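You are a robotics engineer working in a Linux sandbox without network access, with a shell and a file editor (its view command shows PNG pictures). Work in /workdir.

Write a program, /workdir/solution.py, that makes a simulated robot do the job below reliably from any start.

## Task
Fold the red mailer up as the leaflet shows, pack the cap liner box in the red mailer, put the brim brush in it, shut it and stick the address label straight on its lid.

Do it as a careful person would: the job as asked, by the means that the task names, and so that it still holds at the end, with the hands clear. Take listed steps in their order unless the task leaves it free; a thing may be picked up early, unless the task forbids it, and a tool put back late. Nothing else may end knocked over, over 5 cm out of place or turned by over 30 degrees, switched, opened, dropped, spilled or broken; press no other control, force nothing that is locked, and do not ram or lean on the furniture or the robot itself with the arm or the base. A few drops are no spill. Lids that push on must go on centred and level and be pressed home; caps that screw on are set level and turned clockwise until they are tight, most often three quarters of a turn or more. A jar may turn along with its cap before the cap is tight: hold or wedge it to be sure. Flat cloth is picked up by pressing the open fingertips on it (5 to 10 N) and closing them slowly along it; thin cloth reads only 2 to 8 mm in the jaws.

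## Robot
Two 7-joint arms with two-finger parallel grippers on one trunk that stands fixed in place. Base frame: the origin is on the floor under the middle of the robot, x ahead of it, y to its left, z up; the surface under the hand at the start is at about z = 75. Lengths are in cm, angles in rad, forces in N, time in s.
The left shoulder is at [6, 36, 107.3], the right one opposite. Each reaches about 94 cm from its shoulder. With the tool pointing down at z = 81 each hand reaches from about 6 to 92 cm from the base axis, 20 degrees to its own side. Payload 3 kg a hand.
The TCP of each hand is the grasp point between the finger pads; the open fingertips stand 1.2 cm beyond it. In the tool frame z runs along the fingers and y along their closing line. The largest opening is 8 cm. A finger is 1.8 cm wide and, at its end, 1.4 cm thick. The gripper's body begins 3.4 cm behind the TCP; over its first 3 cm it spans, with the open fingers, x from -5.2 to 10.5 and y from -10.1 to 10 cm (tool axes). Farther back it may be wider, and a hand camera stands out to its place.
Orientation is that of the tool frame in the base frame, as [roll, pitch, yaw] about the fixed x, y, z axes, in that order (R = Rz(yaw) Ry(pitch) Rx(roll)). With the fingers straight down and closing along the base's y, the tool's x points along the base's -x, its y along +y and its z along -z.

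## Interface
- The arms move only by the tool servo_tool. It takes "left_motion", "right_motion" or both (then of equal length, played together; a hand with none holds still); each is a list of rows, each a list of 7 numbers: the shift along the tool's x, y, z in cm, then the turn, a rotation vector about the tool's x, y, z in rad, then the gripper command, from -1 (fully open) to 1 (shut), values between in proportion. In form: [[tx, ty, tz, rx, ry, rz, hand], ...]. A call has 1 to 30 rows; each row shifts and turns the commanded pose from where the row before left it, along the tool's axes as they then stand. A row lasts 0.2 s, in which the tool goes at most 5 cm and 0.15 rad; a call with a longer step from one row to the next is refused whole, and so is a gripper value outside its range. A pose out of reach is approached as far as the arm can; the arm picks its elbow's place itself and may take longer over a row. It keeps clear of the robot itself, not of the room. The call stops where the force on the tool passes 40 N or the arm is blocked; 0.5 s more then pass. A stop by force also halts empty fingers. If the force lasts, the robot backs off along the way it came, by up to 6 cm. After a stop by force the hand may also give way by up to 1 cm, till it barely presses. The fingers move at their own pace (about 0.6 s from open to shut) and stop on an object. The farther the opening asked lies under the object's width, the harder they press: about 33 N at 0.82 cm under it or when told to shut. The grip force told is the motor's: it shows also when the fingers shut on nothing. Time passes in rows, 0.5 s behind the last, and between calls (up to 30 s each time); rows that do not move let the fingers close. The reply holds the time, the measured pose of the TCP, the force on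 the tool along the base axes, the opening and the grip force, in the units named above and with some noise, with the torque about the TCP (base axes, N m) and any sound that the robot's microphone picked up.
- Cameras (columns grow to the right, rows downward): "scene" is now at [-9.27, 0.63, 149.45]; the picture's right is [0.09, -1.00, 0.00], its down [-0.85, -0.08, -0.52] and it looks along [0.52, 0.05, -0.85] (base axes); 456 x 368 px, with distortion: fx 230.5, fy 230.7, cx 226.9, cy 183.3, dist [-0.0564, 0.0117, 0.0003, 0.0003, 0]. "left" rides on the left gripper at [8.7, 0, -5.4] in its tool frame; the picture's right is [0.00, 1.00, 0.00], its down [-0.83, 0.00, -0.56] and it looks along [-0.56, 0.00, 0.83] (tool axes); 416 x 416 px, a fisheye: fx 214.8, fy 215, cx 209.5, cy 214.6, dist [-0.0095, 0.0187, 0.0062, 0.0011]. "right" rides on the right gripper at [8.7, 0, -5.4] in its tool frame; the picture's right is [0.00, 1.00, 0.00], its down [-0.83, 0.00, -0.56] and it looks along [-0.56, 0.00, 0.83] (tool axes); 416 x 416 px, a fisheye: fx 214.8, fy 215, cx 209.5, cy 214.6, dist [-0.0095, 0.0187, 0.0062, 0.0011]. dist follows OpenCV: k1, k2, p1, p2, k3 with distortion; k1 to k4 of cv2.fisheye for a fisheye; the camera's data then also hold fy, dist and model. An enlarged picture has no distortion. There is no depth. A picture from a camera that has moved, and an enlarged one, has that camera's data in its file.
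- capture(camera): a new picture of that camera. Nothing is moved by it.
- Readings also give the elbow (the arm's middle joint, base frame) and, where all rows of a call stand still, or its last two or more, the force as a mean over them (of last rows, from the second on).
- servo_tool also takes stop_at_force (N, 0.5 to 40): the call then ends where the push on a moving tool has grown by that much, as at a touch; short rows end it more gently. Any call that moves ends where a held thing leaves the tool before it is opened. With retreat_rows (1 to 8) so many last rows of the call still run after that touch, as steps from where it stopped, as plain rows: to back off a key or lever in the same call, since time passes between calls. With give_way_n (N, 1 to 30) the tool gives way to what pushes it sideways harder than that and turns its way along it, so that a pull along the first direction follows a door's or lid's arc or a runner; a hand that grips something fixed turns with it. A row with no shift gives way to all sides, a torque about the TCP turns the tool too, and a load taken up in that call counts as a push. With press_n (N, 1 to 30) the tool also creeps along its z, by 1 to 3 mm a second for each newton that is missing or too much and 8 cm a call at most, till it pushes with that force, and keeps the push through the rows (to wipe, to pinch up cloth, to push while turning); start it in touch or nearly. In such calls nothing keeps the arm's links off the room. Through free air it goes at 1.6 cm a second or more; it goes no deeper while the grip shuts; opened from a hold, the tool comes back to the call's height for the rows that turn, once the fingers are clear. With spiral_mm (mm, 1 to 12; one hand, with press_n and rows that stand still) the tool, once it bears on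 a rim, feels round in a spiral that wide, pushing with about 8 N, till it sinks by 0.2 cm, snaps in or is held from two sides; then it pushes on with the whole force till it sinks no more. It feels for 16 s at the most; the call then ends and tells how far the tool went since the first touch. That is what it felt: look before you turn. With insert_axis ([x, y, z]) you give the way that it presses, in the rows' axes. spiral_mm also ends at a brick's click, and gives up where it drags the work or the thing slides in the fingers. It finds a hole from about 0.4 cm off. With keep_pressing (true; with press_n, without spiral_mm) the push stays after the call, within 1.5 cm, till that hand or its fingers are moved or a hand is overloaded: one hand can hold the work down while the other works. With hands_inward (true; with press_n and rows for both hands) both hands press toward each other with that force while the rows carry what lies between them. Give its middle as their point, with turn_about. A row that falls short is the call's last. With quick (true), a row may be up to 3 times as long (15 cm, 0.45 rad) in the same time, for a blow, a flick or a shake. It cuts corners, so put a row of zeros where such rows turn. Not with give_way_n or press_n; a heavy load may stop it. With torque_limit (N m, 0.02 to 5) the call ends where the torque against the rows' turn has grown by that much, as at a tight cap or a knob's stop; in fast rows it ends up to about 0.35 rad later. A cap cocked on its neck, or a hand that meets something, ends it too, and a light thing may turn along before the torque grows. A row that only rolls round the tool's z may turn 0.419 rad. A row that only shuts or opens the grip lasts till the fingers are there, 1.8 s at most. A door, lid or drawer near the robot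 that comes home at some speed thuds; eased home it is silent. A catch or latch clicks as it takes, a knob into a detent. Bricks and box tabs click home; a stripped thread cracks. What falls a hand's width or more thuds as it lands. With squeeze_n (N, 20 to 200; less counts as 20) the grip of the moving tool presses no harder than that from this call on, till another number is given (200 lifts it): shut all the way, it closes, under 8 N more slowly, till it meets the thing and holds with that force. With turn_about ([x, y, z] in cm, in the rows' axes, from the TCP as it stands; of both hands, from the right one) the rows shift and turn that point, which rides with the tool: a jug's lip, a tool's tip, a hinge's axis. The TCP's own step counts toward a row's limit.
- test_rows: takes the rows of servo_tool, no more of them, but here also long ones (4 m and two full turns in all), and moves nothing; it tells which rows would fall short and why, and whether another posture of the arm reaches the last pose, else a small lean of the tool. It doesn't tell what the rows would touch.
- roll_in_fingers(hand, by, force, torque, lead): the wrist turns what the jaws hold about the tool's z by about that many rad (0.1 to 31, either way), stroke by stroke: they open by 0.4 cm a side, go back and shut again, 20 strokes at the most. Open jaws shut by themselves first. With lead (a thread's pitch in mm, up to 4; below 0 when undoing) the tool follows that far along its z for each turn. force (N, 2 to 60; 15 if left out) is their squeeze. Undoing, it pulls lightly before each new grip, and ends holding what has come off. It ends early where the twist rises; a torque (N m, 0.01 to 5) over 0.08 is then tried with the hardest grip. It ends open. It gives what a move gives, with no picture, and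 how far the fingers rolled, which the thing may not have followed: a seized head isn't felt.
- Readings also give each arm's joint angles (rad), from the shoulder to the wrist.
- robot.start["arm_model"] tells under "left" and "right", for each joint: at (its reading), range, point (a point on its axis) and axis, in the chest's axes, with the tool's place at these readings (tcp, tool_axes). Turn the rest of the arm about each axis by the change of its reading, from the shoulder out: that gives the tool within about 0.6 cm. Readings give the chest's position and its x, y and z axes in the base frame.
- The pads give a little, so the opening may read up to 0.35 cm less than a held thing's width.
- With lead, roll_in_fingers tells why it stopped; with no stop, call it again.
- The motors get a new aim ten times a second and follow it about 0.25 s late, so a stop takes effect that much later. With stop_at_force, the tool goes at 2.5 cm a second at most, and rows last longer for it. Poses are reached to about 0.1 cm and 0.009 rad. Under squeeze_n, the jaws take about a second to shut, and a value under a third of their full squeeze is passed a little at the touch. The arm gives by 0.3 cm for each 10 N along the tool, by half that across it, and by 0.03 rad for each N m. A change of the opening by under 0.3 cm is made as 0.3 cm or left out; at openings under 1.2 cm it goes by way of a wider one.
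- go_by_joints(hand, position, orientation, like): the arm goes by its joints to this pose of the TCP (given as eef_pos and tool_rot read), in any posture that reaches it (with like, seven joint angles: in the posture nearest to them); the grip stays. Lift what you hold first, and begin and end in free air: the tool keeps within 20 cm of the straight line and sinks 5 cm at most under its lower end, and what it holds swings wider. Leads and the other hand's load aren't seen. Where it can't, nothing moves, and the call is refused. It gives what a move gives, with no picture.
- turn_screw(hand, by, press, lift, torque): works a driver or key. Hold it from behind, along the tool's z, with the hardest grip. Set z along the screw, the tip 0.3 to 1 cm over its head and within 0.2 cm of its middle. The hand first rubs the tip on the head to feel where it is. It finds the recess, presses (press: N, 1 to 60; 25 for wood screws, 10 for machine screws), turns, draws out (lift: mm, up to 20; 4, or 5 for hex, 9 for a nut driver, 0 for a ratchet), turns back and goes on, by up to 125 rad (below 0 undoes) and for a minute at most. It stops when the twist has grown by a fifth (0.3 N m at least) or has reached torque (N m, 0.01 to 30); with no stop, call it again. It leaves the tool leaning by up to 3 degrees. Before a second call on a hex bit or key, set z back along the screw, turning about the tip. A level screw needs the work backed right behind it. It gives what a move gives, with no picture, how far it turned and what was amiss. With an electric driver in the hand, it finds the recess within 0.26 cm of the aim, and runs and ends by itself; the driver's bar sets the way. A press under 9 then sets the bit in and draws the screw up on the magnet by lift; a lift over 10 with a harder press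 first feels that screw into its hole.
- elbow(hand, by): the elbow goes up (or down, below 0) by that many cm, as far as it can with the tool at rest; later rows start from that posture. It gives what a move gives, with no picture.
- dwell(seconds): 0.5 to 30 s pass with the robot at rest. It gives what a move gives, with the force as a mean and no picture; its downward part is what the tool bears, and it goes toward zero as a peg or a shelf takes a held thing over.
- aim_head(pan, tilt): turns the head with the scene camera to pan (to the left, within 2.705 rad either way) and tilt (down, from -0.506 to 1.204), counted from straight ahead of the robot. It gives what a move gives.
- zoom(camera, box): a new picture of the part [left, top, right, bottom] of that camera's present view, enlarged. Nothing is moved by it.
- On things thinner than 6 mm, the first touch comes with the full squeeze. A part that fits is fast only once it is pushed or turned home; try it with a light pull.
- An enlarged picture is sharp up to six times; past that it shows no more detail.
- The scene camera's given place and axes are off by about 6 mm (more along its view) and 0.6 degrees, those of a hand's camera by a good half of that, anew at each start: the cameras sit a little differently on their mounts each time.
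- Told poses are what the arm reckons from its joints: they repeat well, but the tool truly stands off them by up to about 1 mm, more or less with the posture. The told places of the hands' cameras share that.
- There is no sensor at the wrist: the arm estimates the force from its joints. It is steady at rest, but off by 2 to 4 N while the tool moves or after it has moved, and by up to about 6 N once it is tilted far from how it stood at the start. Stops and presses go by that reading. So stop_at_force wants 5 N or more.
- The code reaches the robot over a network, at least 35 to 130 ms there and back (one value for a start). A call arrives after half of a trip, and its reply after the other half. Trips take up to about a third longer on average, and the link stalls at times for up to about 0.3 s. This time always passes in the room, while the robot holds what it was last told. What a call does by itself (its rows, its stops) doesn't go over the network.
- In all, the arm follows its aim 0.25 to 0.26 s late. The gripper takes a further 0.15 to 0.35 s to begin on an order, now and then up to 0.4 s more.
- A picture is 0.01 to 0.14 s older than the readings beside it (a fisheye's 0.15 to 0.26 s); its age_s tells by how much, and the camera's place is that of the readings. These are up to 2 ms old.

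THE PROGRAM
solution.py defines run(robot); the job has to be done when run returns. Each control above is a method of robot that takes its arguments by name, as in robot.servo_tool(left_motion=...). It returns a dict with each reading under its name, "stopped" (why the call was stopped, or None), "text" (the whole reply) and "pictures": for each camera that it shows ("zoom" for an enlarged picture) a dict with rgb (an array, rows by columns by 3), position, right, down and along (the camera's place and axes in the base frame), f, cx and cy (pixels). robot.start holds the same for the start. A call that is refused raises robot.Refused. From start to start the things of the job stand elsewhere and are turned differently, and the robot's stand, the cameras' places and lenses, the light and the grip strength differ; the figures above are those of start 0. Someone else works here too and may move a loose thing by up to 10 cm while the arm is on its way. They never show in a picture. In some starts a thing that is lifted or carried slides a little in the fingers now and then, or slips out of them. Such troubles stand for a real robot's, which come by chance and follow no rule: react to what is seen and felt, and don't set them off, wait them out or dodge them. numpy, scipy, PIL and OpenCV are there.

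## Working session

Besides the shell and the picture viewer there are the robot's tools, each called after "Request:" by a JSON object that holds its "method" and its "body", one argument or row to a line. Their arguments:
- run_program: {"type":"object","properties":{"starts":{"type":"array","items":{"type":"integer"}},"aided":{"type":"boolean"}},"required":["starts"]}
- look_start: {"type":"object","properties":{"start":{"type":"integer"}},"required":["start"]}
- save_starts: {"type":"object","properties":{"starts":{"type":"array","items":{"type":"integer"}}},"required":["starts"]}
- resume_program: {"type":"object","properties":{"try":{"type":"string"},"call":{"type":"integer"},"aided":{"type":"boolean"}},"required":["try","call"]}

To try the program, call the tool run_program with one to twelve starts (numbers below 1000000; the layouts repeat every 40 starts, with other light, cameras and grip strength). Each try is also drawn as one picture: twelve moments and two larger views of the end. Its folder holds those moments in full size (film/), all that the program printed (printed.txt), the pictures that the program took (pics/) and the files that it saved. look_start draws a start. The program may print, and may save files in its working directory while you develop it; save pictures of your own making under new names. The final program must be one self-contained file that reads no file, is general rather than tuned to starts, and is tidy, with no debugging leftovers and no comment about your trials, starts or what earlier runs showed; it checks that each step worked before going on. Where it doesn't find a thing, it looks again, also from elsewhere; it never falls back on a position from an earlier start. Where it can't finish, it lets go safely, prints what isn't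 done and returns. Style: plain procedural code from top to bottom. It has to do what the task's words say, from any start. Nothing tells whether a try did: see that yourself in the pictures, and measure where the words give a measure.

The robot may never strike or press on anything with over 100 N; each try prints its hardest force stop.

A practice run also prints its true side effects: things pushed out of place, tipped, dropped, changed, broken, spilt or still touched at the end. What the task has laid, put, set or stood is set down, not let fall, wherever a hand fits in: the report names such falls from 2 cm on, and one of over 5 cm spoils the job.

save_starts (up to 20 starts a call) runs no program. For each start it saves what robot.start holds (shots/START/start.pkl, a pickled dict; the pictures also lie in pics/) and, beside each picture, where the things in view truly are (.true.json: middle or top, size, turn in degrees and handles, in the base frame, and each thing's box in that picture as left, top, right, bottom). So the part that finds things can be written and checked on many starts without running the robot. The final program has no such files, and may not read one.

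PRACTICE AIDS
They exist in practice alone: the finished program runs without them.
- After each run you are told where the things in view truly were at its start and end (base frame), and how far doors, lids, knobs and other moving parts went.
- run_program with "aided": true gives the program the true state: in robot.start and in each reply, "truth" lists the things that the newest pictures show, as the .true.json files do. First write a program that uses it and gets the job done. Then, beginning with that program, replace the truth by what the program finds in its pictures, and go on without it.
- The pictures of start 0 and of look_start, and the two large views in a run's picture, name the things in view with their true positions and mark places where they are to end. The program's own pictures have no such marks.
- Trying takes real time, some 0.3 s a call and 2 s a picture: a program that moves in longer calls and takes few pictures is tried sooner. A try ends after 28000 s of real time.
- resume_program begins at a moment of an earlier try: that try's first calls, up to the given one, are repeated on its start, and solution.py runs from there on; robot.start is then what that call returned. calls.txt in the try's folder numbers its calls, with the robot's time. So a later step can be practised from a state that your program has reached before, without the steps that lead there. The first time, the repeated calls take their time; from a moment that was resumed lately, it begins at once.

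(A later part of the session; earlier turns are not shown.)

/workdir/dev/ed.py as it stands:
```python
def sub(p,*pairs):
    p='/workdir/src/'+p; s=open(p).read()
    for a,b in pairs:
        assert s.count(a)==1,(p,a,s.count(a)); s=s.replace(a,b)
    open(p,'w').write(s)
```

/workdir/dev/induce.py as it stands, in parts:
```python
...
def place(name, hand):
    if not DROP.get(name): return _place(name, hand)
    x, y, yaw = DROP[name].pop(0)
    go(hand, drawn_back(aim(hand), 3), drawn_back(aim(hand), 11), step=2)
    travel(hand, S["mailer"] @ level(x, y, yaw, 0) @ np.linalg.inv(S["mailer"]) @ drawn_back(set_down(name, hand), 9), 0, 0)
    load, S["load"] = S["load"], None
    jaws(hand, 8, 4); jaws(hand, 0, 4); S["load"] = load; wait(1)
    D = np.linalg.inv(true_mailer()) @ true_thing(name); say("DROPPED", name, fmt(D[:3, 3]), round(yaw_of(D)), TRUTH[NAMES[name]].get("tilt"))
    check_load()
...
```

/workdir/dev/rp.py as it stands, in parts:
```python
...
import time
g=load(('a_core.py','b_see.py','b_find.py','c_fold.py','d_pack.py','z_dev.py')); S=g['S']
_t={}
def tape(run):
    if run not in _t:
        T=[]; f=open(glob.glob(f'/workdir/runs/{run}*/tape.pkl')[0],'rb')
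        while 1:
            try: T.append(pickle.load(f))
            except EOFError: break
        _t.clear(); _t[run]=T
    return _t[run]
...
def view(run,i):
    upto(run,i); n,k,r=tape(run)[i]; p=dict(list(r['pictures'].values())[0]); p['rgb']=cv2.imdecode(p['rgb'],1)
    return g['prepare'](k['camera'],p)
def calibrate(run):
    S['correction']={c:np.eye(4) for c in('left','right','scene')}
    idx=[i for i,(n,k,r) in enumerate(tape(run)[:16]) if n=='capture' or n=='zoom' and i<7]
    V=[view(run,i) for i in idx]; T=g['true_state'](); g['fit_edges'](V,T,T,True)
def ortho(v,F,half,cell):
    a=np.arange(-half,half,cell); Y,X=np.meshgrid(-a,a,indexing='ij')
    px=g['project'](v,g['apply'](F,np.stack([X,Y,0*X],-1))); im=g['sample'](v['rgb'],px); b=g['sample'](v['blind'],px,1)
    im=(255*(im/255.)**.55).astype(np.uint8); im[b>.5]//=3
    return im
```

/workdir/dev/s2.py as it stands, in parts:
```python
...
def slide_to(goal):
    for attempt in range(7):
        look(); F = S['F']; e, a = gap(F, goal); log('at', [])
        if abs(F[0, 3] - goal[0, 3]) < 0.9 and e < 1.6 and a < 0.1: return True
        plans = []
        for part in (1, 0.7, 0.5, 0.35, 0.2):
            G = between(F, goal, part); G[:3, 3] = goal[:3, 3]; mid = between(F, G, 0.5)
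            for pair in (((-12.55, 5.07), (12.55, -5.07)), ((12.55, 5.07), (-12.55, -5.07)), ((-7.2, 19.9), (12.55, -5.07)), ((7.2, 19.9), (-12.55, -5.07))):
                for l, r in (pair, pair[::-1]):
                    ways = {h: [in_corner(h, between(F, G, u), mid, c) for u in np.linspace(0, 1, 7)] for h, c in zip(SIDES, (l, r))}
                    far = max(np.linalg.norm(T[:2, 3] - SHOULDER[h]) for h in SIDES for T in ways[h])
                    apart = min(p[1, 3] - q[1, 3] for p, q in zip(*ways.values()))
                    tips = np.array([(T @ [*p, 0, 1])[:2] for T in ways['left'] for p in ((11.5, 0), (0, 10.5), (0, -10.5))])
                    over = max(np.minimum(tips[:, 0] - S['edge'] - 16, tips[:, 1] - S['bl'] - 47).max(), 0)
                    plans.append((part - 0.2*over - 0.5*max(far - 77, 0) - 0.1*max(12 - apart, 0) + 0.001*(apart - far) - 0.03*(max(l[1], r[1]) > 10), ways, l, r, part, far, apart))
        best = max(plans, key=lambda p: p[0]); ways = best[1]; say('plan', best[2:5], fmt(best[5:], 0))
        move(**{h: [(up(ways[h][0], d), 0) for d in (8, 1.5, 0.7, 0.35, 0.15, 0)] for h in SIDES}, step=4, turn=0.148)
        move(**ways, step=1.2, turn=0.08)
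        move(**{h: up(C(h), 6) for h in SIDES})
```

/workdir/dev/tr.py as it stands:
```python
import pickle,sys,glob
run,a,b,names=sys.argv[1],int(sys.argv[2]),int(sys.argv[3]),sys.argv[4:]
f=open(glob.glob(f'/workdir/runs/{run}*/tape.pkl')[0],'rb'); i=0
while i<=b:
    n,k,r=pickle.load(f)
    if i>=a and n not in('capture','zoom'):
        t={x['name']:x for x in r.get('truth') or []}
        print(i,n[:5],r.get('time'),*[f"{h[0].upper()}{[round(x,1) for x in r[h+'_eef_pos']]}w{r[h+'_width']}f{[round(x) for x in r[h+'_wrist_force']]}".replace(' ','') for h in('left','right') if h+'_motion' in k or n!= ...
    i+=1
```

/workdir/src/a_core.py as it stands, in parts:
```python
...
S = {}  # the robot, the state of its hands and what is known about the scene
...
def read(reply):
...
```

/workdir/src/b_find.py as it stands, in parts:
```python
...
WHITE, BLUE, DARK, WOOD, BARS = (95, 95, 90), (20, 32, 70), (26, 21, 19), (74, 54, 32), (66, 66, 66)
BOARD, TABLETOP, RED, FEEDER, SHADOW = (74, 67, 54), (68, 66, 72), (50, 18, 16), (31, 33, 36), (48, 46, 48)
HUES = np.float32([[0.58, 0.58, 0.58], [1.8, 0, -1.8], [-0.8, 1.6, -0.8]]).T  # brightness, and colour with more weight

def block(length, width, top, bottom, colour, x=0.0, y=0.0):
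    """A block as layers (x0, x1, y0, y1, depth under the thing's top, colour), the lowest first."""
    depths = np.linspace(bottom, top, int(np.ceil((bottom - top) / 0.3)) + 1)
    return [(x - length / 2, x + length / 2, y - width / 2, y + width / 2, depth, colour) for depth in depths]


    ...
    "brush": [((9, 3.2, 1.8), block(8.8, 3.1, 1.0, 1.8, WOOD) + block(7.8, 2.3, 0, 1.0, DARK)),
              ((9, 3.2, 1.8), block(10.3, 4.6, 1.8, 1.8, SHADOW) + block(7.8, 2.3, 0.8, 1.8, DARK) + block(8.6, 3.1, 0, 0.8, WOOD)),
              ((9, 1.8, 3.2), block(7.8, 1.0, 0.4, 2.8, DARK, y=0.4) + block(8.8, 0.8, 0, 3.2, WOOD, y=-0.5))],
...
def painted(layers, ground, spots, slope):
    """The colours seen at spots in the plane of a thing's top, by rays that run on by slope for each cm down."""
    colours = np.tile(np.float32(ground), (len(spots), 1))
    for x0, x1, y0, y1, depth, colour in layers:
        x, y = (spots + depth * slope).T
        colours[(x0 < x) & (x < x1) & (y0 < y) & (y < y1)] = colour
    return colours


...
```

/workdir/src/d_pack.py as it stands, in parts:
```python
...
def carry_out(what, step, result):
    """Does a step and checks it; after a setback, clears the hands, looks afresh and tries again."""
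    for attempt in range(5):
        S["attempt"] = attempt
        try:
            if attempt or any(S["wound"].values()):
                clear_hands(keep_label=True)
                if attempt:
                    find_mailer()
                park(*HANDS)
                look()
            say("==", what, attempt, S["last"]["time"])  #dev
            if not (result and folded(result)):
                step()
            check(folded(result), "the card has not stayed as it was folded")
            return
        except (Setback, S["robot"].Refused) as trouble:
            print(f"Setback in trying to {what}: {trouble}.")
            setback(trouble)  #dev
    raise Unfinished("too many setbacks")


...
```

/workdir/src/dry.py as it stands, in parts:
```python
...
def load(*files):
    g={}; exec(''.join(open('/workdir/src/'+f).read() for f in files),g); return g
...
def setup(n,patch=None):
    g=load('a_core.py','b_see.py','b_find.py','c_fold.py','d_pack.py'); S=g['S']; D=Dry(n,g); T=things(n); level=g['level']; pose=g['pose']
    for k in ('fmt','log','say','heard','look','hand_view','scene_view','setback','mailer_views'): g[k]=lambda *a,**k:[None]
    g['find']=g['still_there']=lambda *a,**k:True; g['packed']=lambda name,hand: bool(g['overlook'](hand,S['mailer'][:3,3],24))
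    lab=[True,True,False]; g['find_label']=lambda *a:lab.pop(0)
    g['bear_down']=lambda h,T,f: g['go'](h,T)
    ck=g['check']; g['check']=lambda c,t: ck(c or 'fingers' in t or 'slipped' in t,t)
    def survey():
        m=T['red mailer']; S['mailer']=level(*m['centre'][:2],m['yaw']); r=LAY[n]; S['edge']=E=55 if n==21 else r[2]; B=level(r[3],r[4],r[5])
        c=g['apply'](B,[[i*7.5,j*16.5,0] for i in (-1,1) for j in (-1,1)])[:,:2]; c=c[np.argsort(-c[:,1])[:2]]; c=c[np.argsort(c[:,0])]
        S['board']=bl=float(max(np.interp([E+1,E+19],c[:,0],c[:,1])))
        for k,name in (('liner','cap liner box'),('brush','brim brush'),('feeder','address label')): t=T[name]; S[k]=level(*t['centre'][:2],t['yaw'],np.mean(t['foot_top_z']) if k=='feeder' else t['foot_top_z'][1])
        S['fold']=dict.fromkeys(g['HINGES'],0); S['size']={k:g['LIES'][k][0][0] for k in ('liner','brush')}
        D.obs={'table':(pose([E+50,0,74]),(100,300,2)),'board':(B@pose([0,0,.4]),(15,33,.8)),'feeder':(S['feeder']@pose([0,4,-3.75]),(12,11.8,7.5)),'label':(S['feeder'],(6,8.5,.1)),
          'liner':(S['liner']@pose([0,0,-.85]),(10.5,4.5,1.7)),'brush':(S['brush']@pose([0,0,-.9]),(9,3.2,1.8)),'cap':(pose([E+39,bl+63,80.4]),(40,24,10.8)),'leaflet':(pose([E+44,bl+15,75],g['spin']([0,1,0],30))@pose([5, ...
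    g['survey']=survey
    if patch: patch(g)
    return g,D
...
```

```bash
cd /workdir/dev; python - <<'E'
from ed import sub
sub('d_pack.py',('for attempt in range(5):','for attempt in range(7):'))
E
cat > /tmp/x1.py <<'E'
REPLAY = ("100_start206", 328)
PUSH = {"brush": (-2, 11)}
DROP = {"liner": [(21, 4, -12), (17, 9, 25)], "brush": [(14, 6, 60)]}
E
cat induce.py >> /tmp/x1.py; cd ../src; ./mk /tmp/x1.py; grep -n "^REPLAY" ../solution.py
```

```text
2034:REPLAY = (None, 0)
2044:REPLAY = ("100_start206", 328)
```

Request:
{"method": "resume_program", "body": {
  "try": "100_start206",
  "call": 328,
  "aided": true
}}

```text
start 206: the program ran to its end; ended at 915 s after 200 calls; force stops 0; side effects: none; picture: runs/105_start206/film.png
truly, at the start (base frame, cm): red mailer middle [59.9, 22.1, 75.1], turned -124.0 degrees; cap liner box middle [69.7, -11.5, 76.6], turned 85.0 degrees; red mailer inside top [60.2, 21.9, 75.3], turned -124.0 degrees; brim brush middle [77.2, -12.1, 76.7], turned 85.0 degrees; address label middle [58.7, -10.7, 83.3], turned 85.0 degrees; label feeder middle [54.7, -10.4, 79.5], turned 85.0 degrees; red mailer right front ear middle [47.8, 18.1, 75.1], turned to -0.0 degrees (shut 90.0, open 0.0); red mailer front wall middle [53.3, 26.5, 75.1], turned to 0.0 degrees (shut 90.0, open 0.0); parcel board middle [64.3, -11.1, 75.4], turned 85.0 degrees; red mailer right outer wall middle [53.5, 12.6, 75.1], turned to -0.0 degrees (shut 90.0, open 0.0); red mailer right wall top middle [51.6, 9.8, 75.1], turned to -0.0 degrees (shut 90.0, open 0.0); red mailer left front ear middle [59.1, 34.9, 75.1], turned to -0.0 degrees (shut 90.0, open 0.0); red mailer right inner wall middle [49.8, 7.1, 75.1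], turned to -0.0 degrees (shut 90.0, open 0.0); cap brush middle [70.9, -32.8, 76.6], turned -62.0 degrees; red mailer right back ear middle [60.7, 9.3, 75.1], turned to 0.0 degrees (shut 90.0, open 0.0); red mailer back wall middle [66.5, 17.7, 75.1], turned to -0.0 degrees (shut 90.0, open 0.0)
truly, at the end (base frame, cm): red mailer middle [50.0, 28.5, 75.2], turned -106.0 degrees; cap liner box middle [50.5, 27.8, 76.2], turned 72.0 degrees; red mailer inside top [50.4, 28.3, 75.3], turned -106.0 degrees; brim brush middle [72.5, -12.0, 76.7], turned 88.0 degrees; address label middle [58.7, -10.7, 83.3], turned 85.0 degrees; label feeder middle [54.7, -10.4, 79.5], turned 85.0 degrees; cap brush middle [70.9, -32.8, 76.6], turned -62.0 degrees; red mailer left wall top middle [52.3, 36.2, 81.3], turned to 90.1 degrees (shut 90.0, open 0.0); red mailer left lid wing middle [59.3, 33.2, 85.8], turned to 91.4 degrees (shut 90.0, open 0.0); box lid middle [76.3, 60.9, 85.0], turned -89.0 degrees; red mailer left front ear middle [49.6, 36.9, 78.1], turned to 89.4 degrees (shut 90.0, open 0.0); red mailer left outer wall middle [52.4, 36.5, 78.2], turned to 89.5 degrees (shut 90.0, open 0.0); red mailer left inner wall middle [52.2, 35.8, 78.3], turned to 89.2 degrees (shut 90.0, open 0.0); parcel board middle [64.3, -11.1, 75.4], turned 85.0 degrees; baseball cap middle [79.4, 60.5, 82.4], its own corners [[66.6, 68.5, 78.8], [66.5, 54.2, 77.7], [87.3, 53.0, 81.0], [87.0, 66.6, 83.2]], 71% lying open; baseball cap middle [77.2, 61.4, 79.9], its own corners [[62.4, 68.0, 76.5], [63.3, 53.1, 76.3], [84.3, 53.8, 76.5], [90.1, 70.7, 81.2]], 69% lying open
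truly, parts that move: red mailer right front ear turns from 90 (shut) to 0 (open) degrees: -0 at the start, -23.5 to 154.6 on the way, 89.4 at the end; red mailer front wall turns from 90 (shut) to 0 (open) degrees: 0 at the start, 0 to 146.8 on the way, 89.7 at the end; red mailer right outer wall turns from 90 (shut) to 0 (open) degrees: -0 at the start, -0.5 to 90.4 on the way, 89.6 at the end; red mailer right wall top turns from 90 (shut) to 0 (open) degrees: -0 at the start, -0.2 to 98.9 on the way, 94.9 at the end; red mailer left front ear turns from 90 (shut) to 0 (open) degrees: -0 at the start, -23.5 to 152.6 on the way, 89.4 at the end; red mailer right inner wall turns from 90 (shut) to 0 (open) degrees: -0 at the start, -0 to 110.3 on the way, 84.4 at the end; red mailer right back ear turns from 90 (shut) to 0 (open) degrees: 0 at the start, -43.4 to 145.9 on the way, 89.4 at the end; red mailer back wall turns from 90 (shut) to 0 (open) degrees: -0 at the start, -0 to 153 on the way, 89.3 at the end
Setback in trying to roll the right wall over its ears: a hand could not go its way.
The right hand is held up: a hand could not go its way.
The right hand is held up: a hand could not go its way.
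Setback in trying to pack the cap liner box: the liner has slipped out.
Setback in trying to pack the cap liner box: the liner has slipped out.
Setback in trying to put the brim brush in: a hand could not go its way.
The right hand is held up: a hand could not go its way.
The right hand is held up: a hand could not go its way.
Setback in trying to put the brim brush in: the brush has slipped out.
Stopped: the brush cannot be found. Not done: put the brim brush in.
```

```bash
cd /workdir; sed -n '/resumed/,$p' runs/105_start206/log.txt | grep -v "match\|look #" | cut -c1-150
```

```text
--- resumed
== pack the cap liner box 0 533.1
  found #332 liner q0.87 [-0.11,-0.22,0.00]1.0
  found #332 brush q0.88 [-0.05,-0.34,0.00]-179.5
plan liner -1.19 right 0.49
  found #337 liner q0.61 [-0.07,-0.18,0.00]2.0
  found #340 liner q0.59 [-0.36,0.41,0.00]9.0
[gripped] #343 R[36.5,31.3,1.9] f[-0,-1,0] w4.47 d[0.16,-0.09]-0.0 
  STOP 344 stopped in row 5 (right hand): the held thing left the tool; the commanded pose is now the measured one
SETBACK #345 the liner has slipped out check_load:154 < move:209 < go:217 < place:2062
[state] #345 L[-28.7,-12.4,26.0] f[1,0,0] w8.0 R[39.0,33.1,9.0] f[-3,-2,-2] w0.0 d[0.16,-0.09]-0.0 
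== pack the cap liner box 1 610.9
  found #367 liner q0.82 [0.09,-0.11,0.00]1.0
  found #367 brush q0.88 [-0.21,-0.34,0.00]0.0
plan liner -1.27 right 0.2
  found #372 liner q0.66 [-0.03,-0.07,0.00]1.0
  found #375 liner q0.60 [-0.27,0.17,0.00]3.5
[gripped] #378 R[37.4,32.1,1.3] f[-1,1,-0] w4.39 d[0.17,-0.09]-0.0 
  STOP 380 stopped in row 9 (right hand): the held thing left the tool; the commanded pose is now the measured one
SETBACK #381 the liner has slipped out check_load:154 < move:209 < go:217 < travel:235
[state] #381 L[-28.7,-12.4,26.0] f[1,1,0] w8.0 R[20.7,9.9,12.7] f[-0,-1,-0] w0.0 d[0.17,-0.09]-0.0 
== pack the cap liner box 2 668.3
  packed? liner 0.4 0.13 0.25
  found #407 liner q0.85 [-0.15,-0.13,0.00]1.0
  found #407 brush q0.40 [6.28,12.03,0.00]-90.5
plan liner -12.8 right -2.73
press liner [-9.0,0.7,0.0] [(0, 'right', np.float64(2.34))] [0.00,0.17,-0.98]
[hold] #412 R[15.6,9.0,1.8] f[3,-3,7] w0.0 d[0.16,-0.06]0.0 
  found #418 liner q0.79 [-0.16,-0.20,0.00]0.0
  found #418 brush q0.11 [10.72,11.96,0.60]-46.5
plan liner -0.27 right 1.41
  found #423 liner q0.71 [-0.12,-0.16,0.00]1.0
  found #426 liner q0.61 [-0.12,-0.20,0.00]0.5
[gripped] #429 R[21.9,1.5,0.4] f[-1,0,1] w4.39 d[0.16,-0.06]0.0 
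[down] #438 R[3.8,0.4,3.9] f[1,-1,4] w4.39 d[-0.17,-0.08]-0.9 
  packed? liner 0.81 0.16 0.78
== put the brim brush in 0 760.9
  found #453 brush q0.87 [-0.10,-0.42,0.00]0.0
  !! 455 right hand out of reach, approached as far as the arm can row 12 (row 12: the arm is stretched; short by 0.5 cm and 0.14 rad)
SETBACK #455 a hand could not go its way move:210 < go:217 < travel:235 < pack:2054
[state] #455 L[-28.6,-12.4,26.0] f[-1,0,1] w8.0 R[31.0,37.9,24.0] f[-1,-1,-1] w0.0 d[0.07,-0.14]0.0 
  !! 459 right hand out of reach, approached as far as the arm can row 1 (row 1: the arm is stretched; short by 0.8 cm and 0.0 rad)
  !! 461 right hand out of reach, approached as far as the arm can row 1 (row 1: the arm is stretched; short by 1.1 cm and 0.0 rad)
== put the brim brush in 1 801.0
  found #477 brush q0.87 [-0.18,-0.38,0.00]-179.0
plan brush -1.49 right 4.3
  found #482 brush q0.82 [-0.18,-0.34,0.00]-179.0
  found #485 brush q0.76 [-0.86,-0.35,0.00]-180.0
[gripped] #488 R[31.7,37.7,1.0] f[2,-1,-0] w3.15 d[0.08,-0.10]0.0 
  STOP 489 stopped in row 6 (right hand): the held thing left the tool; the commanded pose is now the measured one
SETBACK #490 the brush has slipped out check_load:154 < move:209 < go:217 < place:2062
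[state] #490 L[-28.7,-12.4,26.0] f[0,0,1] w8.0 R[31.7,37.7,11.9] f[-0,-1,-0] w0.0 d[0.08,-0.10]0.0 
== put the brim brush in 2 852.8
  found #512 brush q0.54 [6.32,-3.88,1.40]-93.5
  found #516 brush q0.55 [-16.62,3.12,-0.80]46.0
  found #520 brush q0.61 [-17.59,3.29,0.60]28.0
SETBACK #528 the brush cannot be found plan_pick:1632 < pack:1700 < pack:2058 < <lambda>:1863
[state] #528 L[-28.7,-12.4,34.0] f[1,-1,1] w8.0 R[55.0,20.8,34.0] f[-2,-1,-1] w8.0 d[0.09,-0.11]-0.0 
END liner [0.54,0.67,2.00] 178.0
END brush [32.73,32.79,2.60] -166.0
END label [35.28,19.17,8.30] -169.0
END F=90 B=89 lid=-54 tuck=52 Lw=91 Lf=89 Lb=89 Lo=90 Lt=90 Li=89 Rw=92 Rf=89 Rb=89 Ro=90 Rt=95 Ri=84
```

```bash
cd /workdir/dev; sed -n '/put the brim brush in 2/,$p' ../runs/105_start206/log.txt | grep match | tr '\n' ';' | sed 's/ *match brush//g' | cut -c1-900; python tr.py 105_start206 454 455; python tr.py 105_start206 488 491 "brim brush"; cat > t2.py <<'E'
from rp import *
run='105_start206'; calibrate(run); ims=[]
for i in (512,516,520):
    v=view(run,i); print(g['TRUTH']['brim brush']); T=g['true_thing']('brush')
    im=(255*(v['rgb']/255.)**.6).astype(np.uint8)
    ims.append(np.vstack([im,cv2.resize(ortho(v,T,8,.04),(416,416))]))
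cv2.imwrite('../m.png',np.hstack(ims)[...,::-1])
E
python t2.py | tail -1 | cut -c1-400
```

```text
 True (9, 3.2, 1.8) 0.44 False; True (9, 3.2, 1.8) 0.46 True; True (9, 1.8, 3.2) 0.54 True; False (9, 3.2, 1.8) 0.35 False; False (9, 3.2, 1.8) 0.43 True; False (9, 1.8, 3.2) 0.5 True; True (9, 3.2, 1.8) 0.43 False; True (9, 3.2, 1.8) 0.53 False; True (9, 1.8, 3.2) 0.33 False; False (9, 3.2, 1.8) 0.33 False; False (9, 3.2, 1.8) 0.55 False; False (9, 1.8, 3.2) 0.4 False; True (9, 3.2, 1.8) 0.55 False; True (9, 3.2, 1.8) 0.51 False; True (9, 1.8, 3.2) 0.55 False; False (9, 3.2, 1.8) 0.54 False; False (9, 3.2, 1.8) 0.53 False; False (9, 1.8, 3.2) 0.61 False;
454 servo 769.2 L[46.2,59.5,102.2]w8.0f[-1,0,0]
455 servo 773.0 R[78.2,-11.7,100.2]w0.0f[-1,1,-1]
488 servo 822.7 R[77.6,-12.3,77.2]w3.15f[-2,-2,0] [77.6,-12.1,76.7]y87.0t0
489 servo 824.5 R[77.6,-12.3,88.1]w1.95f[-1,0,-1] [72.8,-12.0,77.1]y88.0t158
490 dwell 826.1 L[46.1,59.6,102.2]w8.0f[0,0,1] R[77.6,-12.3,88.1]w0.0f[-1,1,0] [72.5,-12.0,76.7]y88.0t180
491 servo 827.3 L[46.1,59.6,102.2]w8.0f[0,0,1] [72.5,-12.0,76.7]y88.0t180
{'name': 'brim brush', 'centre': [72.5, -12.0, 76.7], 'size': [9.0, 3.2, 1.8], 'yaw': 88.0, 'tilt': 180, 'foot_top_z': [75.8, 77.6]}
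```

View /workdir/m.png

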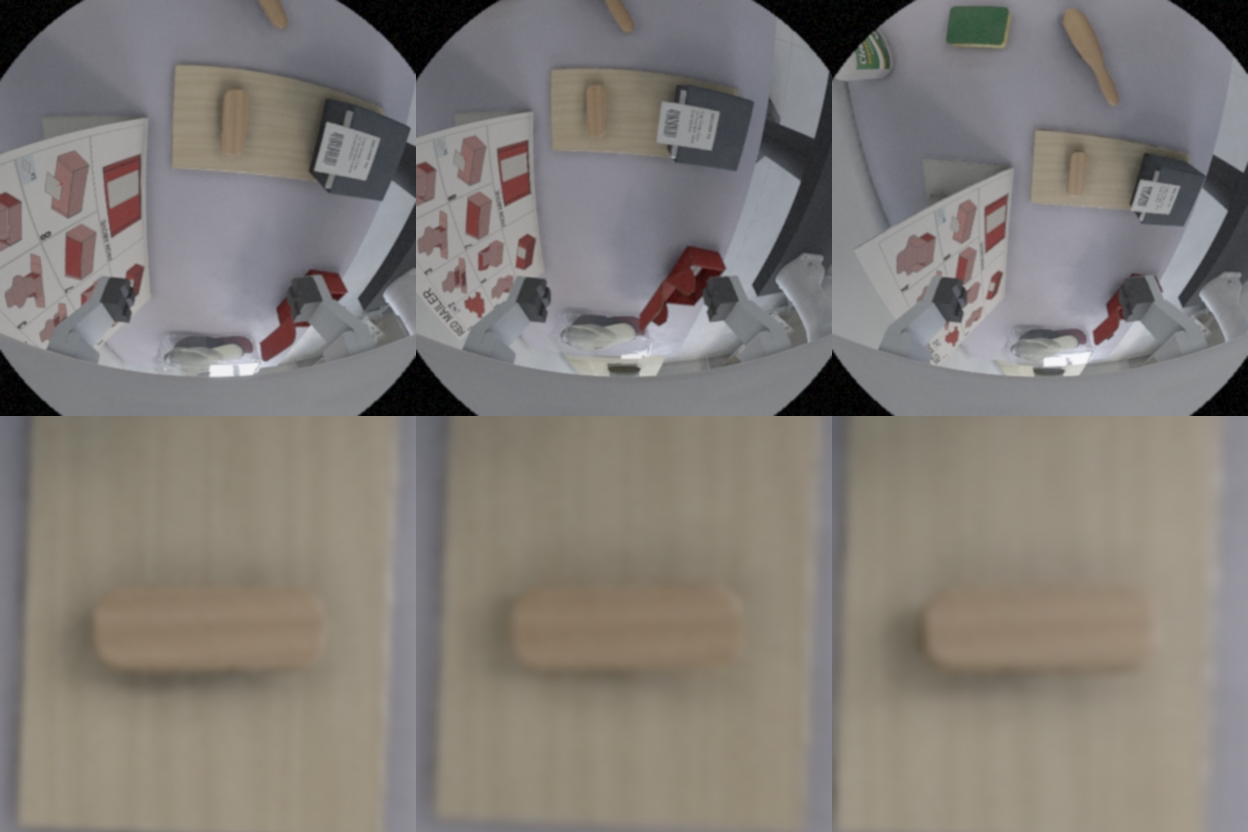

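```bash
cd /workdir/dev; cat > wu.py <<'E'
from rp import *
import os
out=[]
for d in sorted(glob.glob('/workdir/runs/*/tape.pkl')):
    run=d.split('/')[-2]; lg=d.replace('tape.pkl','log.txt')
    if not os.path.exists(lg) or 'brush has slipped' not in open(lg).read() and 'brush is not in' not in open(lg).read(): continue
    T=tape(run); last=None; idx=[]
    for i,(n,k,r) in enumerate(T):
        for t in r.get('truth') or []:
            if t['name']=='brim brush' and n=='capture' and (t.get('tilt') or 0)>60 and t['centre'][2]<77.6: idx.append(i)
    if not idx: continue
    try: calibrate(run)
    except Exception as e: print(run,e); continue
    for i in idx:
        v=view(run,i); B=g['true_thing']('brush'); t=g['TRUTH']['brim brush']; f=g['TRUTH'].get('address label')
        loc=g['apply'](np.linalg.inv(v['frame']),B[:3,3]); ang=np.degrees(np.arccos(abs(g['unit'](B[:3,3]-v['frame'][:3,3])[2])))
        if ang<45 and g['sample'](v['blind'],g['project'](v,B[None,:3,3]),1)[0]==0 and np.linalg.norm(loc)<45:
            out.append(dict(run=run,i=i,v=v,B=B,tilt=t['tilt'],feeder=g['true_thing']('label'),mailer=g['true_mailer'](),ang=ang,dist=np.linalg.norm(loc)))
pickle.dump(out,open('/tmp/wu.pkl','wb'))
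for o in out:
    v,B=o['v'],o['B']
    def col(F,pts): return np.median(g['sample'](v['rgb'],g['project'](v,g['apply'](F,pts))),0)
    top=col(B,[(x,y,0) for x in np.linspace(-3.5,3.5,9) for y in(-.8,0,.8)])
    ring=lambda d:col(B,[(x,s*(1.6+d),-1.8) for x in np.linspace(-4,4,9) for s in(-1,1)])
    board=col(o['feeder'],[(x,y,-7.5) for x in(-6,-3,0,3,6) for y in(-8,-10,-20)])
    print(o['run'],o['i'],o['tilt'],round(B[2,3],1),f"a{o['ang']:.0f} d{o['dist']:.0f}",'top/ground',(top/ring(2.5)).round(2),'top/board',(top/board).round(2),'rings',[float((ring(d)/ring(2.5)).mean().round(2)) for d in(0.2,.5,.9,1.4)])
E
timeout 560 python wu.py 2>&1 | awk '{k=$1; if(c[k]++<4) print}' | cut -c1-170
```

```text
/workdir/dev/wu.py:26: RuntimeWarning: divide by zero encountered in divide
  print(o['run'],o['i'],o['tilt'],round(B[2,3],1),f"a{o['ang']:.0f} d{o['dist']:.0f}",'top/ground',(top/ring(2.5)).round(2),'top/board',(top/board).round(2),'rings',[floa
094_start48 364 180 76.8 a25 d42 top/ground [1.07 0.83 0.54] top/board [0.81 0.71 0.64] rings [0.6899999976158142, 0.699999988079071, 0.7400000095367432, 0.81999999284744
094_start48 369 180 76.8 a31 d31 top/ground [1.03 0.79 0.49] top/board [0.72 0.61 0.55] rings [0.6299999952316284, 0.6299999952316284, 0.699999988079071, 0.81999999284744
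094_start48 374 180 76.8 a31 d33 top/ground [1.08 0.89 0.56] top/board [0.93 0.78 0.69] rings [0.6899999976158142, 0.7099999785423279, 0.7900000214576721, 0.8700000047683
094_start48 378 180 76.8 a7 d29 top/ground [0.98 0.77 0.46] top/board [inf inf inf] rings [0.5400000214576721, 0.5099999904632568, 0.6399999856948853, 0.8100000023841858]
098_start48 364 180 76.8 a25 d42 top/ground [1.06 0.82 0.53] top/board [0.81 0.7  0.62] rings [0.6700000166893005, 0.6700000166893005, 0.7400000095367432, 0.8399999737739
098_start48 369 180 76.8 a31 d30 top/ground [1.01 0.81 0.53] top/board [0.74 0.66 0.6 ] rings [0.6299999952316284, 0.6200000047683716, 0.7099999785423279, 0.8299999833106
098_start48 374 180 76.8 a31 d33 top/ground [1.07 0.9  0.56] top/board [0.93 0.79 0.68] rings [0.699999988079071, 0.7099999785423279, 0.7599999904632568, 0.82999998331069
098_start48 378 180 76.8 a7 d29 top/ground [0.92 0.72 0.46] top/board [inf inf inf] rings [0.550000011920929, 0.5099999904632568, 0.6600000262260437, 0.800000011920929]
104_start204 438 180 76.8 a25 d42 top/ground [1.11 0.9  0.59] top/board [0.97 0.87 0.8 ] rings [0.800000011920929, 0.8299999833106995, 0.8799999952316284, 0.9399999976158
104_start204 443 180 76.8 a28 d30 top/ground [1.08 0.85 0.5 ] top/board [0.81 0.69 0.57] rings [0.800000011920929, 0.800000011920929, 0.8399999737739563, 0.89999997615814
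104_start204 448 180 76.8 a32 d34 top/ground [1.06 0.84 0.54] top/board [1.11 0.96 0.86] rings [0.6200000047683716, 0.7200000286102295, 0.8600000143051147, 0.939999997615
104_start204 452 180 76.8 a7 d30 top/ground [1.04 0.83 0.51] top/board [inf inf inf] rings [0.6800000071525574, 0.7200000286102295, 0.8100000023841858, 0.9200000166893005
105_start206 502 180 77.6 a30 d43 top/ground [0.91 0.8  0.7 ] top/board [0.94 0.82 0.72] rings [0.7900000214576721, 0.8299999833106995, 0.8500000238418579, 0.910000026226
105_start206 512 180 77.6 a12 d28 top/ground [0.89 0.79 0.73] top/board [0.93 0.82 0.74] rings [0.7300000190734863, 0.7599999904632568, 0.800000011920929, 0.8799999952316
105_start206 516 180 77.6 a10 d36 top/ground [0.91 0.79 0.71] top/board [0.95 0.82 0.73] rings [0.7900000214576721, 0.7900000214576721, 0.8199999928474426, 0.879999995231
105_start206 520 180 77.6 a25 d40 top/ground [0.92 0.83 0.77] top/board [0.91 0.81 0.74] rings [0.7799999713897705, 0.8100000023841858, 0.8399999737739563, 0.899999976158
```

```bash
cd /workdir/dev; python - <<'E'
from ed import sub
sub('b_find.py',
('''BOARD, TABLETOP, RED, FEEDER, SHADOW = (74, 67, 54), (68, 66, 72), (50, 18, 16), (31, 33, 36), (48, 46, 48)
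''','''BOARD, TABLETOP, RED, FEEDER, BRUSH_BACK = (74, 67, 54), (68, 66, 72), (50, 18, 16), (31, 33, 36), (69, 54, 38)
SHADOW = 0.77  # the share of the ground's light that is left
'''),
('''              ((9, 3.2, 1.8), block(10.3, 4.6, 1.8, 1.8, SHADOW) + block(7.8, 2.3, 0.8, 1.8, DARK) + block(8.6, 3.1, 0, 0.8, WOOD)),''',
'''              ((9, 3.2, 1.8), block(10.3, 4.8, 1.8, 1.8, SHADOW) + block(7.8, 2.3, 0.8, 1.8, DARK) + block(8.6, 3.1, 0, 0.8, BRUSH_BACK)),'''),
('''(y < y1)] = colour''','''(y < y1)] = colour if colour != SHADOW else SHADOW * np.float32(ground)'''))
E
cat > wu2.py <<'E'
from rp import *
O=pickle.load(open('/tmp/wu.pkl','rb')); g['say']=lambda *a:None; R=[]; g['found']=lambda n,s,T:R.append((s,T))
c={}
for o in O:
    c[o['run']]=c.get(o['run'],0)+1
    if o['run'].startswith('098') or o['ang']>28: continue
    S['feeder']=o['feeder']; S['size']={}; S['brush']=g['pose']([3,-4,0])@o['B']@g['level'](0,0,30,0)
    g['find']('brush',o['v'],12); s,T=R[-1]; D=np.linalg.inv(o['B'])@T
    lie=g['LIES']['brush'][1]; s2=g['match']([g['without_neighbours'](o['v'])],lie,g['BOARD'] if o['B'][2,3]>77 else g['TABLETOP'],o['B'],1,10)[1]
    print(o['run'],o['i'],f"a{o['ang']:.0f} d{o['dist']:.0f}",round(s,2),D[:3,3].round(2),round(g['yaw_of'](D)),'at truth',round(s2,2))
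E
timeout 560 python wu2.py
```

```text
094_start48 364 a25 d42 0.79 [-0.1   0.12  0.  ] 0 at truth 0.79
094_start48 378 a7 d29 0.76 [-0.06 -0.03  0.  ] -180 at truth 0.76
094_start48 395 a25 d42 0.79 [-0.12  0.07  0.  ] 180 at truth 0.79
094_start48 409 a7 d29 0.78 [-0.2  -0.02  0.  ] -180 at truth 0.78
094_start48 426 a25 d42 0.77 [-0.15  0.05  0.  ] 0 at truth 0.77
094_start48 440 a8 d29 0.75 [-0.18 -0.06  0.  ] 2 at truth 0.74
094_start48 445 a28 d20 0.7 [-0.34 -0.1   0.  ] 0 at truth 0.7
104_start204 438 a25 d42 0.76 [0.06 0.19 0.  ] 177 at truth 0.76
104_start204 452 a7 d30 0.71 [-0.05  0.22  0.  ] 176 at truth 0.72
105_start206 512 a12 d28 0.69 [-0.13 -0.13  0.  ] -178 at truth 0.69
105_start206 516 a10 d36 0.74 [-0.04 -0.22  0.  ] -180 at truth 0.74
105_start206 520 a25 d40 0.65 [-0.17 -0.06  0.  ] 176 at truth 0.65
```

```bash
cd /workdir; cat src/mkfinal; src/mkfinal; wc solution.py; python -c "import ast;ast.parse(open('solution.py').read())"; grep -n "REPLAY\|truth\|open(" solution.py | head; ls runs | tail -5
```

```text
#!/bin/bash
cd /workdir/src; cat a_core.py b_see.py b_find.py c_fold.py d_pack.py | grep -v '#dev$' > ../solution.py; python -m py_compile ../solution.py; python ../dev/names.py ../solution.py; wc ../solution.py
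undefined set() unused {'run'}
twice set()
 1862 11084 83980 ../solution.py
 1862 11084 83980 solution.py
101_start211
102_start211
103_start204
104_start204
105_start206
```

Request:
{"method": "run_program", "body": {
  "starts": [212,213,214,215,216,217,218,219,220,221,222,223]
}}

```text
start 212: the program ran to its end; ended at 715 s after 458 calls; force stops 1, the hardest at 40 N; side effects: none; picture: runs/106_start212/film.png
truly, at the start (base frame, cm): red mailer middle [54.5, 14.4, 75.1], turned -91.0 degrees; cap liner box middle [55.7, -20.3, 76.6], turned -74.0 degrees; red mailer inside top [54.9, 14.4, 75.3], turned -91.0 degrees; brim brush middle [48.5, -22.3, 76.7], turned -74.0 degrees; address label middle [66.3, -17.4, 83.3], turned -74.0 degrees; red mailer front wall middle [46.6, 14.6, 75.1], turned to 0.0 degrees (shut 90.0, open 0.0); red mailer left front ear middle [46.9, 24.7, 75.1], turned to -0.0 degrees (shut 90.0, open 0.0); red mailer left outer wall middle [54.8, 25.8, 75.1], turned to -0.0 degrees (shut 90.0, open 0.0); red mailer left wall top middle [54.8, 29.2, 75.1], turned to -0.0 degrees (shut 90.0, open 0.0); red mailer right front ear middle [46.5, 4.4, 75.1], turned to -0.0 degrees (shut 90.0, open 0.0); red mailer back wall middle [62.5, 14.2, 75.1], turned to -0.0 degrees (shut 90.0, open 0.0); red mailer left back ear middle [62.5, 24.4, 75.1], turned to 0.0 degrees (shut 90.0, open 0.0); red mailer right outer wall middle [54.3, 3.0, 75.1], turned to -0.0 degrees (shut 90.0, open 0.0); red mailer left inner wall middle [54.9, 32.5, 75.1], turned to -0.0 degrees (shut 90.0, open 0.0); red mailer right wall top middle [54.2, -0.4, 75.1], turned to -0.0 degrees (shut 90.0, open 0.0); red mailer right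 back ear middle [62.1, 4.1, 75.1], turned to 0.0 degrees (shut 90.0, open 0.0)
truly, at the end (base frame, cm): address label middle [50.5, 12.2, 81.2], turned -90.0 degrees; red mailer left wall top middle [50.6, 22.8, 81.3], turned to 89.9 degrees (shut 90.0, open 0.0); red mailer right wall top middle [50.8, 6.8, 81.2], turned to 94.4 degrees (shut 90.0, open 0.0); red mailer left outer wall middle [50.6, 23.2, 78.2], turned to 89.5 degrees (shut 90.0, open 0.0); red mailer right front ear middle [48.0, 6.8, 78.1], turned to 89.4 degrees (shut 90.0, open 0.0); red mailer left inner wall middle [50.7, 22.4, 78.3], turned to 89.4 degrees (shut 90.0, open 0.0); red mailer right outer wall middle [50.9, 6.5, 78.2], turned to 89.6 degrees (shut 90.0, open 0.0); red mailer right lid wing middle [51.0, 7.7, 78.8], turned to 91.2 degrees (shut 90.0, open 0.0); red mailer right inner wall middle [50.8, 7.2, 78.2], turned to 84.9 degrees (shut 90.0, open 0.0); red mailer lid middle [50.8, 14.8, 81.0], turned to 91.5 degrees (shut 90.0, open 0.0); red mailer front wall middle [45.8, 14.7, 78.2], turned to 89.2 degrees (shut 90.0, open 0.0); red mailer tuck flap middle [46.1, 14.8, 78.1], turned to 88.1 degrees (shut 90.0, open 0.0); red mailer back wall middle [55.6, 14.9, 78.2], turned to 91.2 degrees (shut 90.0, open 0.0); parcel board middle [60.8, -18.9, 75.4], turned -74.0 degrees; label feeder middle [70.1, -16.3, 79.5], turned -74.0 degrees; box lid middle [76.3, 50.8, 85.0], turned -88.0 degrees
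truly, parts that move: red mailer front wall turns from 90 (shut) to 0 (open) degrees: 0 at the start, 0 to 147 on the way, 89.2 at the end; red mailer left front ear turns from 90 (shut) to 0 (open) degrees: -0 at the start, -24.1 to 150.5 on the way, 89.4 at the end; red mailer left outer wall turns from 90 (shut) to 0 (open) degrees: -0 at the start, -0 to 90.4 on the way, 89.5 at the end; red mailer left wall top turns from 90 (shut) to 0 (open) degrees: -0 at the start, -0 to 96.3 on the way, 89.9 at the end; red mailer right front ear turns from 90 (shut) to 0 (open) degrees: -0 at the start, -24.1 to 152.8 on the way, 89.4 at the end; red mailer back wall turns from 90 (shut) to 0 (open) degrees: -0 at the start, -0 to 153.8 on the way, 91.2 at the end; red mailer left back ear turns from 90 (shut) to 0 (open) degrees: 0 at the start, -46.2 to 148.5 on the way, 89.4 at the end; red mailer right outer wall turns from 90 (shut) to 0 (open) degrees: -0 at the start, -0.6 to 90.4 on the way, 89.6 at the end
The mailer is folded, packed, shut and labelled.

start 213: the program ran to its end; ended at 831 s after 502 calls; force stops 0; side effects: none; picture: runs/106_start213/film.png
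truly, at the start (base frame, cm): red mailer middle [55.5, 21.4, 75.1], turned -93.0 degrees; cap liner box middle [57.3, -14.8, 76.6], turned 179.0 degrees; red mailer inside top [55.9, 21.4, 75.3], turned -93.0 degrees; brim brush middle [57.4, -7.3, 76.7], turned 179.0 degrees; address label middle [57.2, -25.9, 83.3], turned 179.0 degrees; red mailer left outer wall middle [56.1, 32.8, 75.1], turned to -0.0 degrees (shut 90.0, open 0.0); red mailer left front ear middle [48.3, 31.9, 75.1], turned to -0.0 degrees (shut 90.0, open 0.0); red mailer front wall middle [47.6, 21.8, 75.1], turned to 0.0 degrees (shut 90.0, open 0.0); red mailer left wall top middle [56.3, 36.2, 75.1], turned to -0.0 degrees (shut 90.0, open 0.0); red mailer left back ear middle [63.9, 31.1, 75.1], turned to 0.0 degrees (shut 90.0, open 0.0); red mailer back wall middle [63.5, 20.9, 75.1], turned to -0.0 degrees (shut 90.0, open 0.0); red mailer left inner wall middle [56.5, 39.4, 75.1], turned to -0.0 degrees (shut 90.0, open 0.0); red mailer right front ear middle [47.1, 11.7, 75.1], turned to -0.0 degrees (shut 90.0, open 0.0); red mailer right outer wall middle [54.9, 10.0, 75.1], turned to -0.0 degrees (shut 90.0, open 0.0); red mailer left lid wing middle [71.7, 29.9, 75.1], turned to 0.0 degrees (shut 90.0, open 0.0); red mailer right back ear middle [62.7, 10.8, 75.1], turned to 0.0 degrees (shut 90.0, open 0.0)
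truly, at the end (base frame, cm): address label middle [51.9, 20.3, 81.2], turned -89.0 degrees; red mailer left wall top middle [51.8, 31.1, 81.3], turned to 90.4 degrees (shut 90.0, open 0.0); red mailer right wall top middle [52.1, 15.0, 81.3], turned to 86.0 degrees (shut 90.0, open 0.0); red mailer right front ear middle [49.3, 15.0, 78.1], turned to 89.4 degrees (shut 90.0, open 0.0); red mailer left outer wall middle [51.8, 31.4, 78.2], turned to 89.5 degrees (shut 90.0, open 0.0); red mailer right outer wall middle [52.2, 14.7, 78.2], turned to 89.6 degrees (shut 90.0, open 0.0); red mailer right lid wing middle [52.3, 15.9, 78.8], turned to 91.0 degrees (shut 90.0, open 0.0); red mailer left inner wall middle [51.8, 30.7, 78.3], turned to 88.9 degrees (shut 90.0, open 0.0); red mailer right inner wall middle [52.1, 15.4, 78.3], turned to 93.3 degrees (shut 90.0, open 0.0); red mailer lid middle [52.0, 23.0, 81.0], turned to 91.5 degrees (shut 90.0, open 0.0); red mailer front wall middle [47.0, 22.9, 78.2], turned to 89.2 degrees (shut 90.0, open 0.0); red mailer tuck flap middle [47.3, 22.9, 78.1], turned to 88.1 degrees (shut 90.0, open 0.0); red mailer back wall middle [56.8, 23.1, 78.2], turned to 91.2 degrees (shut 90.0, open 0.0); parcel board middle [57.2, -20.4, 75.4], turned 179.0 degrees; label feeder middle [57.1, -30.0, 79.5], turned 179.0 degrees; box lid middle [81.3, 60.8, 85.0], turned -88.0 degrees
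truly, parts that move: red mailer left outer wall turns from 90 (shut) to 0 (open) degrees: -0 at the start, -0 to 90.4 on the way, 89.5 at the end; red mailer left front ear turns from 90 (shut) to 0 (open) degrees: -0 at the start, -21.5 to 153.4 on the way, 89.4 at the end; red mailer front wall turns from 90 (shut) to 0 (open) degrees: 0 at the start, 0 to 146 on the way, 89.2 at the end; red mailer left wall top turns from 90 (shut) to 0 (open) degrees: -0 at the start, -0 to 98.6 on the way, 90.4 at the end; red mailer left back ear turns from 90 (shut) to 0 (open) degrees: 0 at the start, -49.4 to 149 on the way, 89.4 at the end; red mailer back wall turns from 90 (shut) to 0 (open) degrees: -0 at the start, -0 to 154.8 on the way, 91.2 at the end; red mailer left inner wall turns from 90 (shut) to 0 (open) degrees: -0 at the start, -0 to 110.7 on the way, 88.9 at the end; red mailer right front ear turns from 90 (shut) to 0 (open) degrees: -0 at the start, -21.5 to 149.7 on the way, 89.4 at the end
Setback in trying to pack the cap liner box: the liner is not in the fingers.
The mailer is folded, packed, shut and labelled.

start 214: the program ran to its end; ended at 707 s after 431 calls; force stops 0; side effects: none; picture: runs/106_start214/film.png
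truly, at the start (base frame, cm): red mailer middle [56.4, 24.0, 75.1], turned -64.0 degrees; cap liner box middle [61.6, -5.0, 76.6], turned -91.0 degrees; red mailer inside top [56.7, 24.2, 75.3], turned -64.0 degrees; brim brush middle [54.1, -4.8, 76.7], turned -91.0 degrees; address label middle [72.6, -5.3, 83.3], turned -91.0 degrees; parcel board middle [67.1, -5.1, 75.4], turned -91.0 degrees; red mailer left back ear middle [59.0, 36.5, 75.1], turned to 0.0 degrees (shut 90.0, open 0.0); red mailer left outer wall middle [51.4, 34.3, 75.1], turned to -0.0 degrees (shut 90.0, open 0.0); red mailer left wall top middle [50.0, 37.4, 75.1], turned to -0.0 degrees (shut 90.0, open 0.0); red mailer left inner wall middle [48.6, 40.4, 75.1], turned to -0.0 degrees (shut 90.0, open 0.0); red mailer left lid wing middle [66.5, 39.3, 75.1], turned to 0.0 degrees (shut 90.0, open 0.0); label feeder middle [76.7, -5.4, 79.5], turned -91.0 degrees; red mailer back wall middle [63.5, 27.5, 75.1], turned to -0.0 degrees (shut 90.0, open 0.0); red mailer left front ear middle [45.0, 29.8, 75.1], turned to -0.0 degrees (shut 90.0, open 0.0); red mailer lid middle [70.6, 30.8, 75.1], turned to -0.0 degrees (shut 90.0, open 0.0); red mailer right inner wall middle [64.1, 7.7, 75.1], turned to -0.0 degrees (shut 90.0, open 0.0)
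truly, at the end (base frame, cm): address label middle [52.8, 26.9, 81.2], turned -89.0 degrees; red mailer left wall top middle [52.1, 37.5, 81.3], turned to 90.3 degrees (shut 90.0, open 0.0); red mailer right wall top middle [52.3, 21.4, 81.2], turned to 94.9 degrees (shut 90.0, open 0.0); red mailer right outer wall middle [52.3, 21.1, 78.2], turned to 89.6 degrees (shut 90.0, open 0.0); red mailer left outer wall middle [52.1, 37.8, 78.2], turned to 89.5 degrees (shut 90.0, open 0.0); red mailer right lid wing middle [52.5, 22.3, 78.8], turned to 92.0 degrees (shut 90.0, open 0.0); red mailer left inner wall middle [52.1, 37.1, 78.3], turned to 89.0 degrees (shut 90.0, open 0.0); red mailer right inner wall middle [52.3, 21.8, 78.2], turned to 84.5 degrees (shut 90.0, open 0.0); red mailer lid middle [52.2, 29.5, 81.0], turned to 91.5 degrees (shut 90.0, open 0.0); red mailer front wall middle [47.3, 29.4, 78.2], turned to 89.2 degrees (shut 90.0, open 0.0); red mailer tuck flap middle [47.6, 29.4, 78.1], turned to 88.1 degrees (shut 90.0, open 0.0); red mailer back wall middle [57.0, 29.5, 78.2], turned to 91.2 degrees (shut 90.0, open 0.0); parcel board middle [67.5, -5.1, 75.4], turned -92.0 degrees; label feeder middle [77.1, -5.3, 79.5], turned -92.0 degrees; box lid middle [81.3, 65.8, 85.0], turned -88.0 degrees; baseball cap middle [82.2, 66.4, 79.9], its own corners [[67.3, 72.9, 76.5], [68.3, 58.0, 76.3], [89.3, 58.8, 76.5], [95.0, 75.7, 81.2]], 68% lying open
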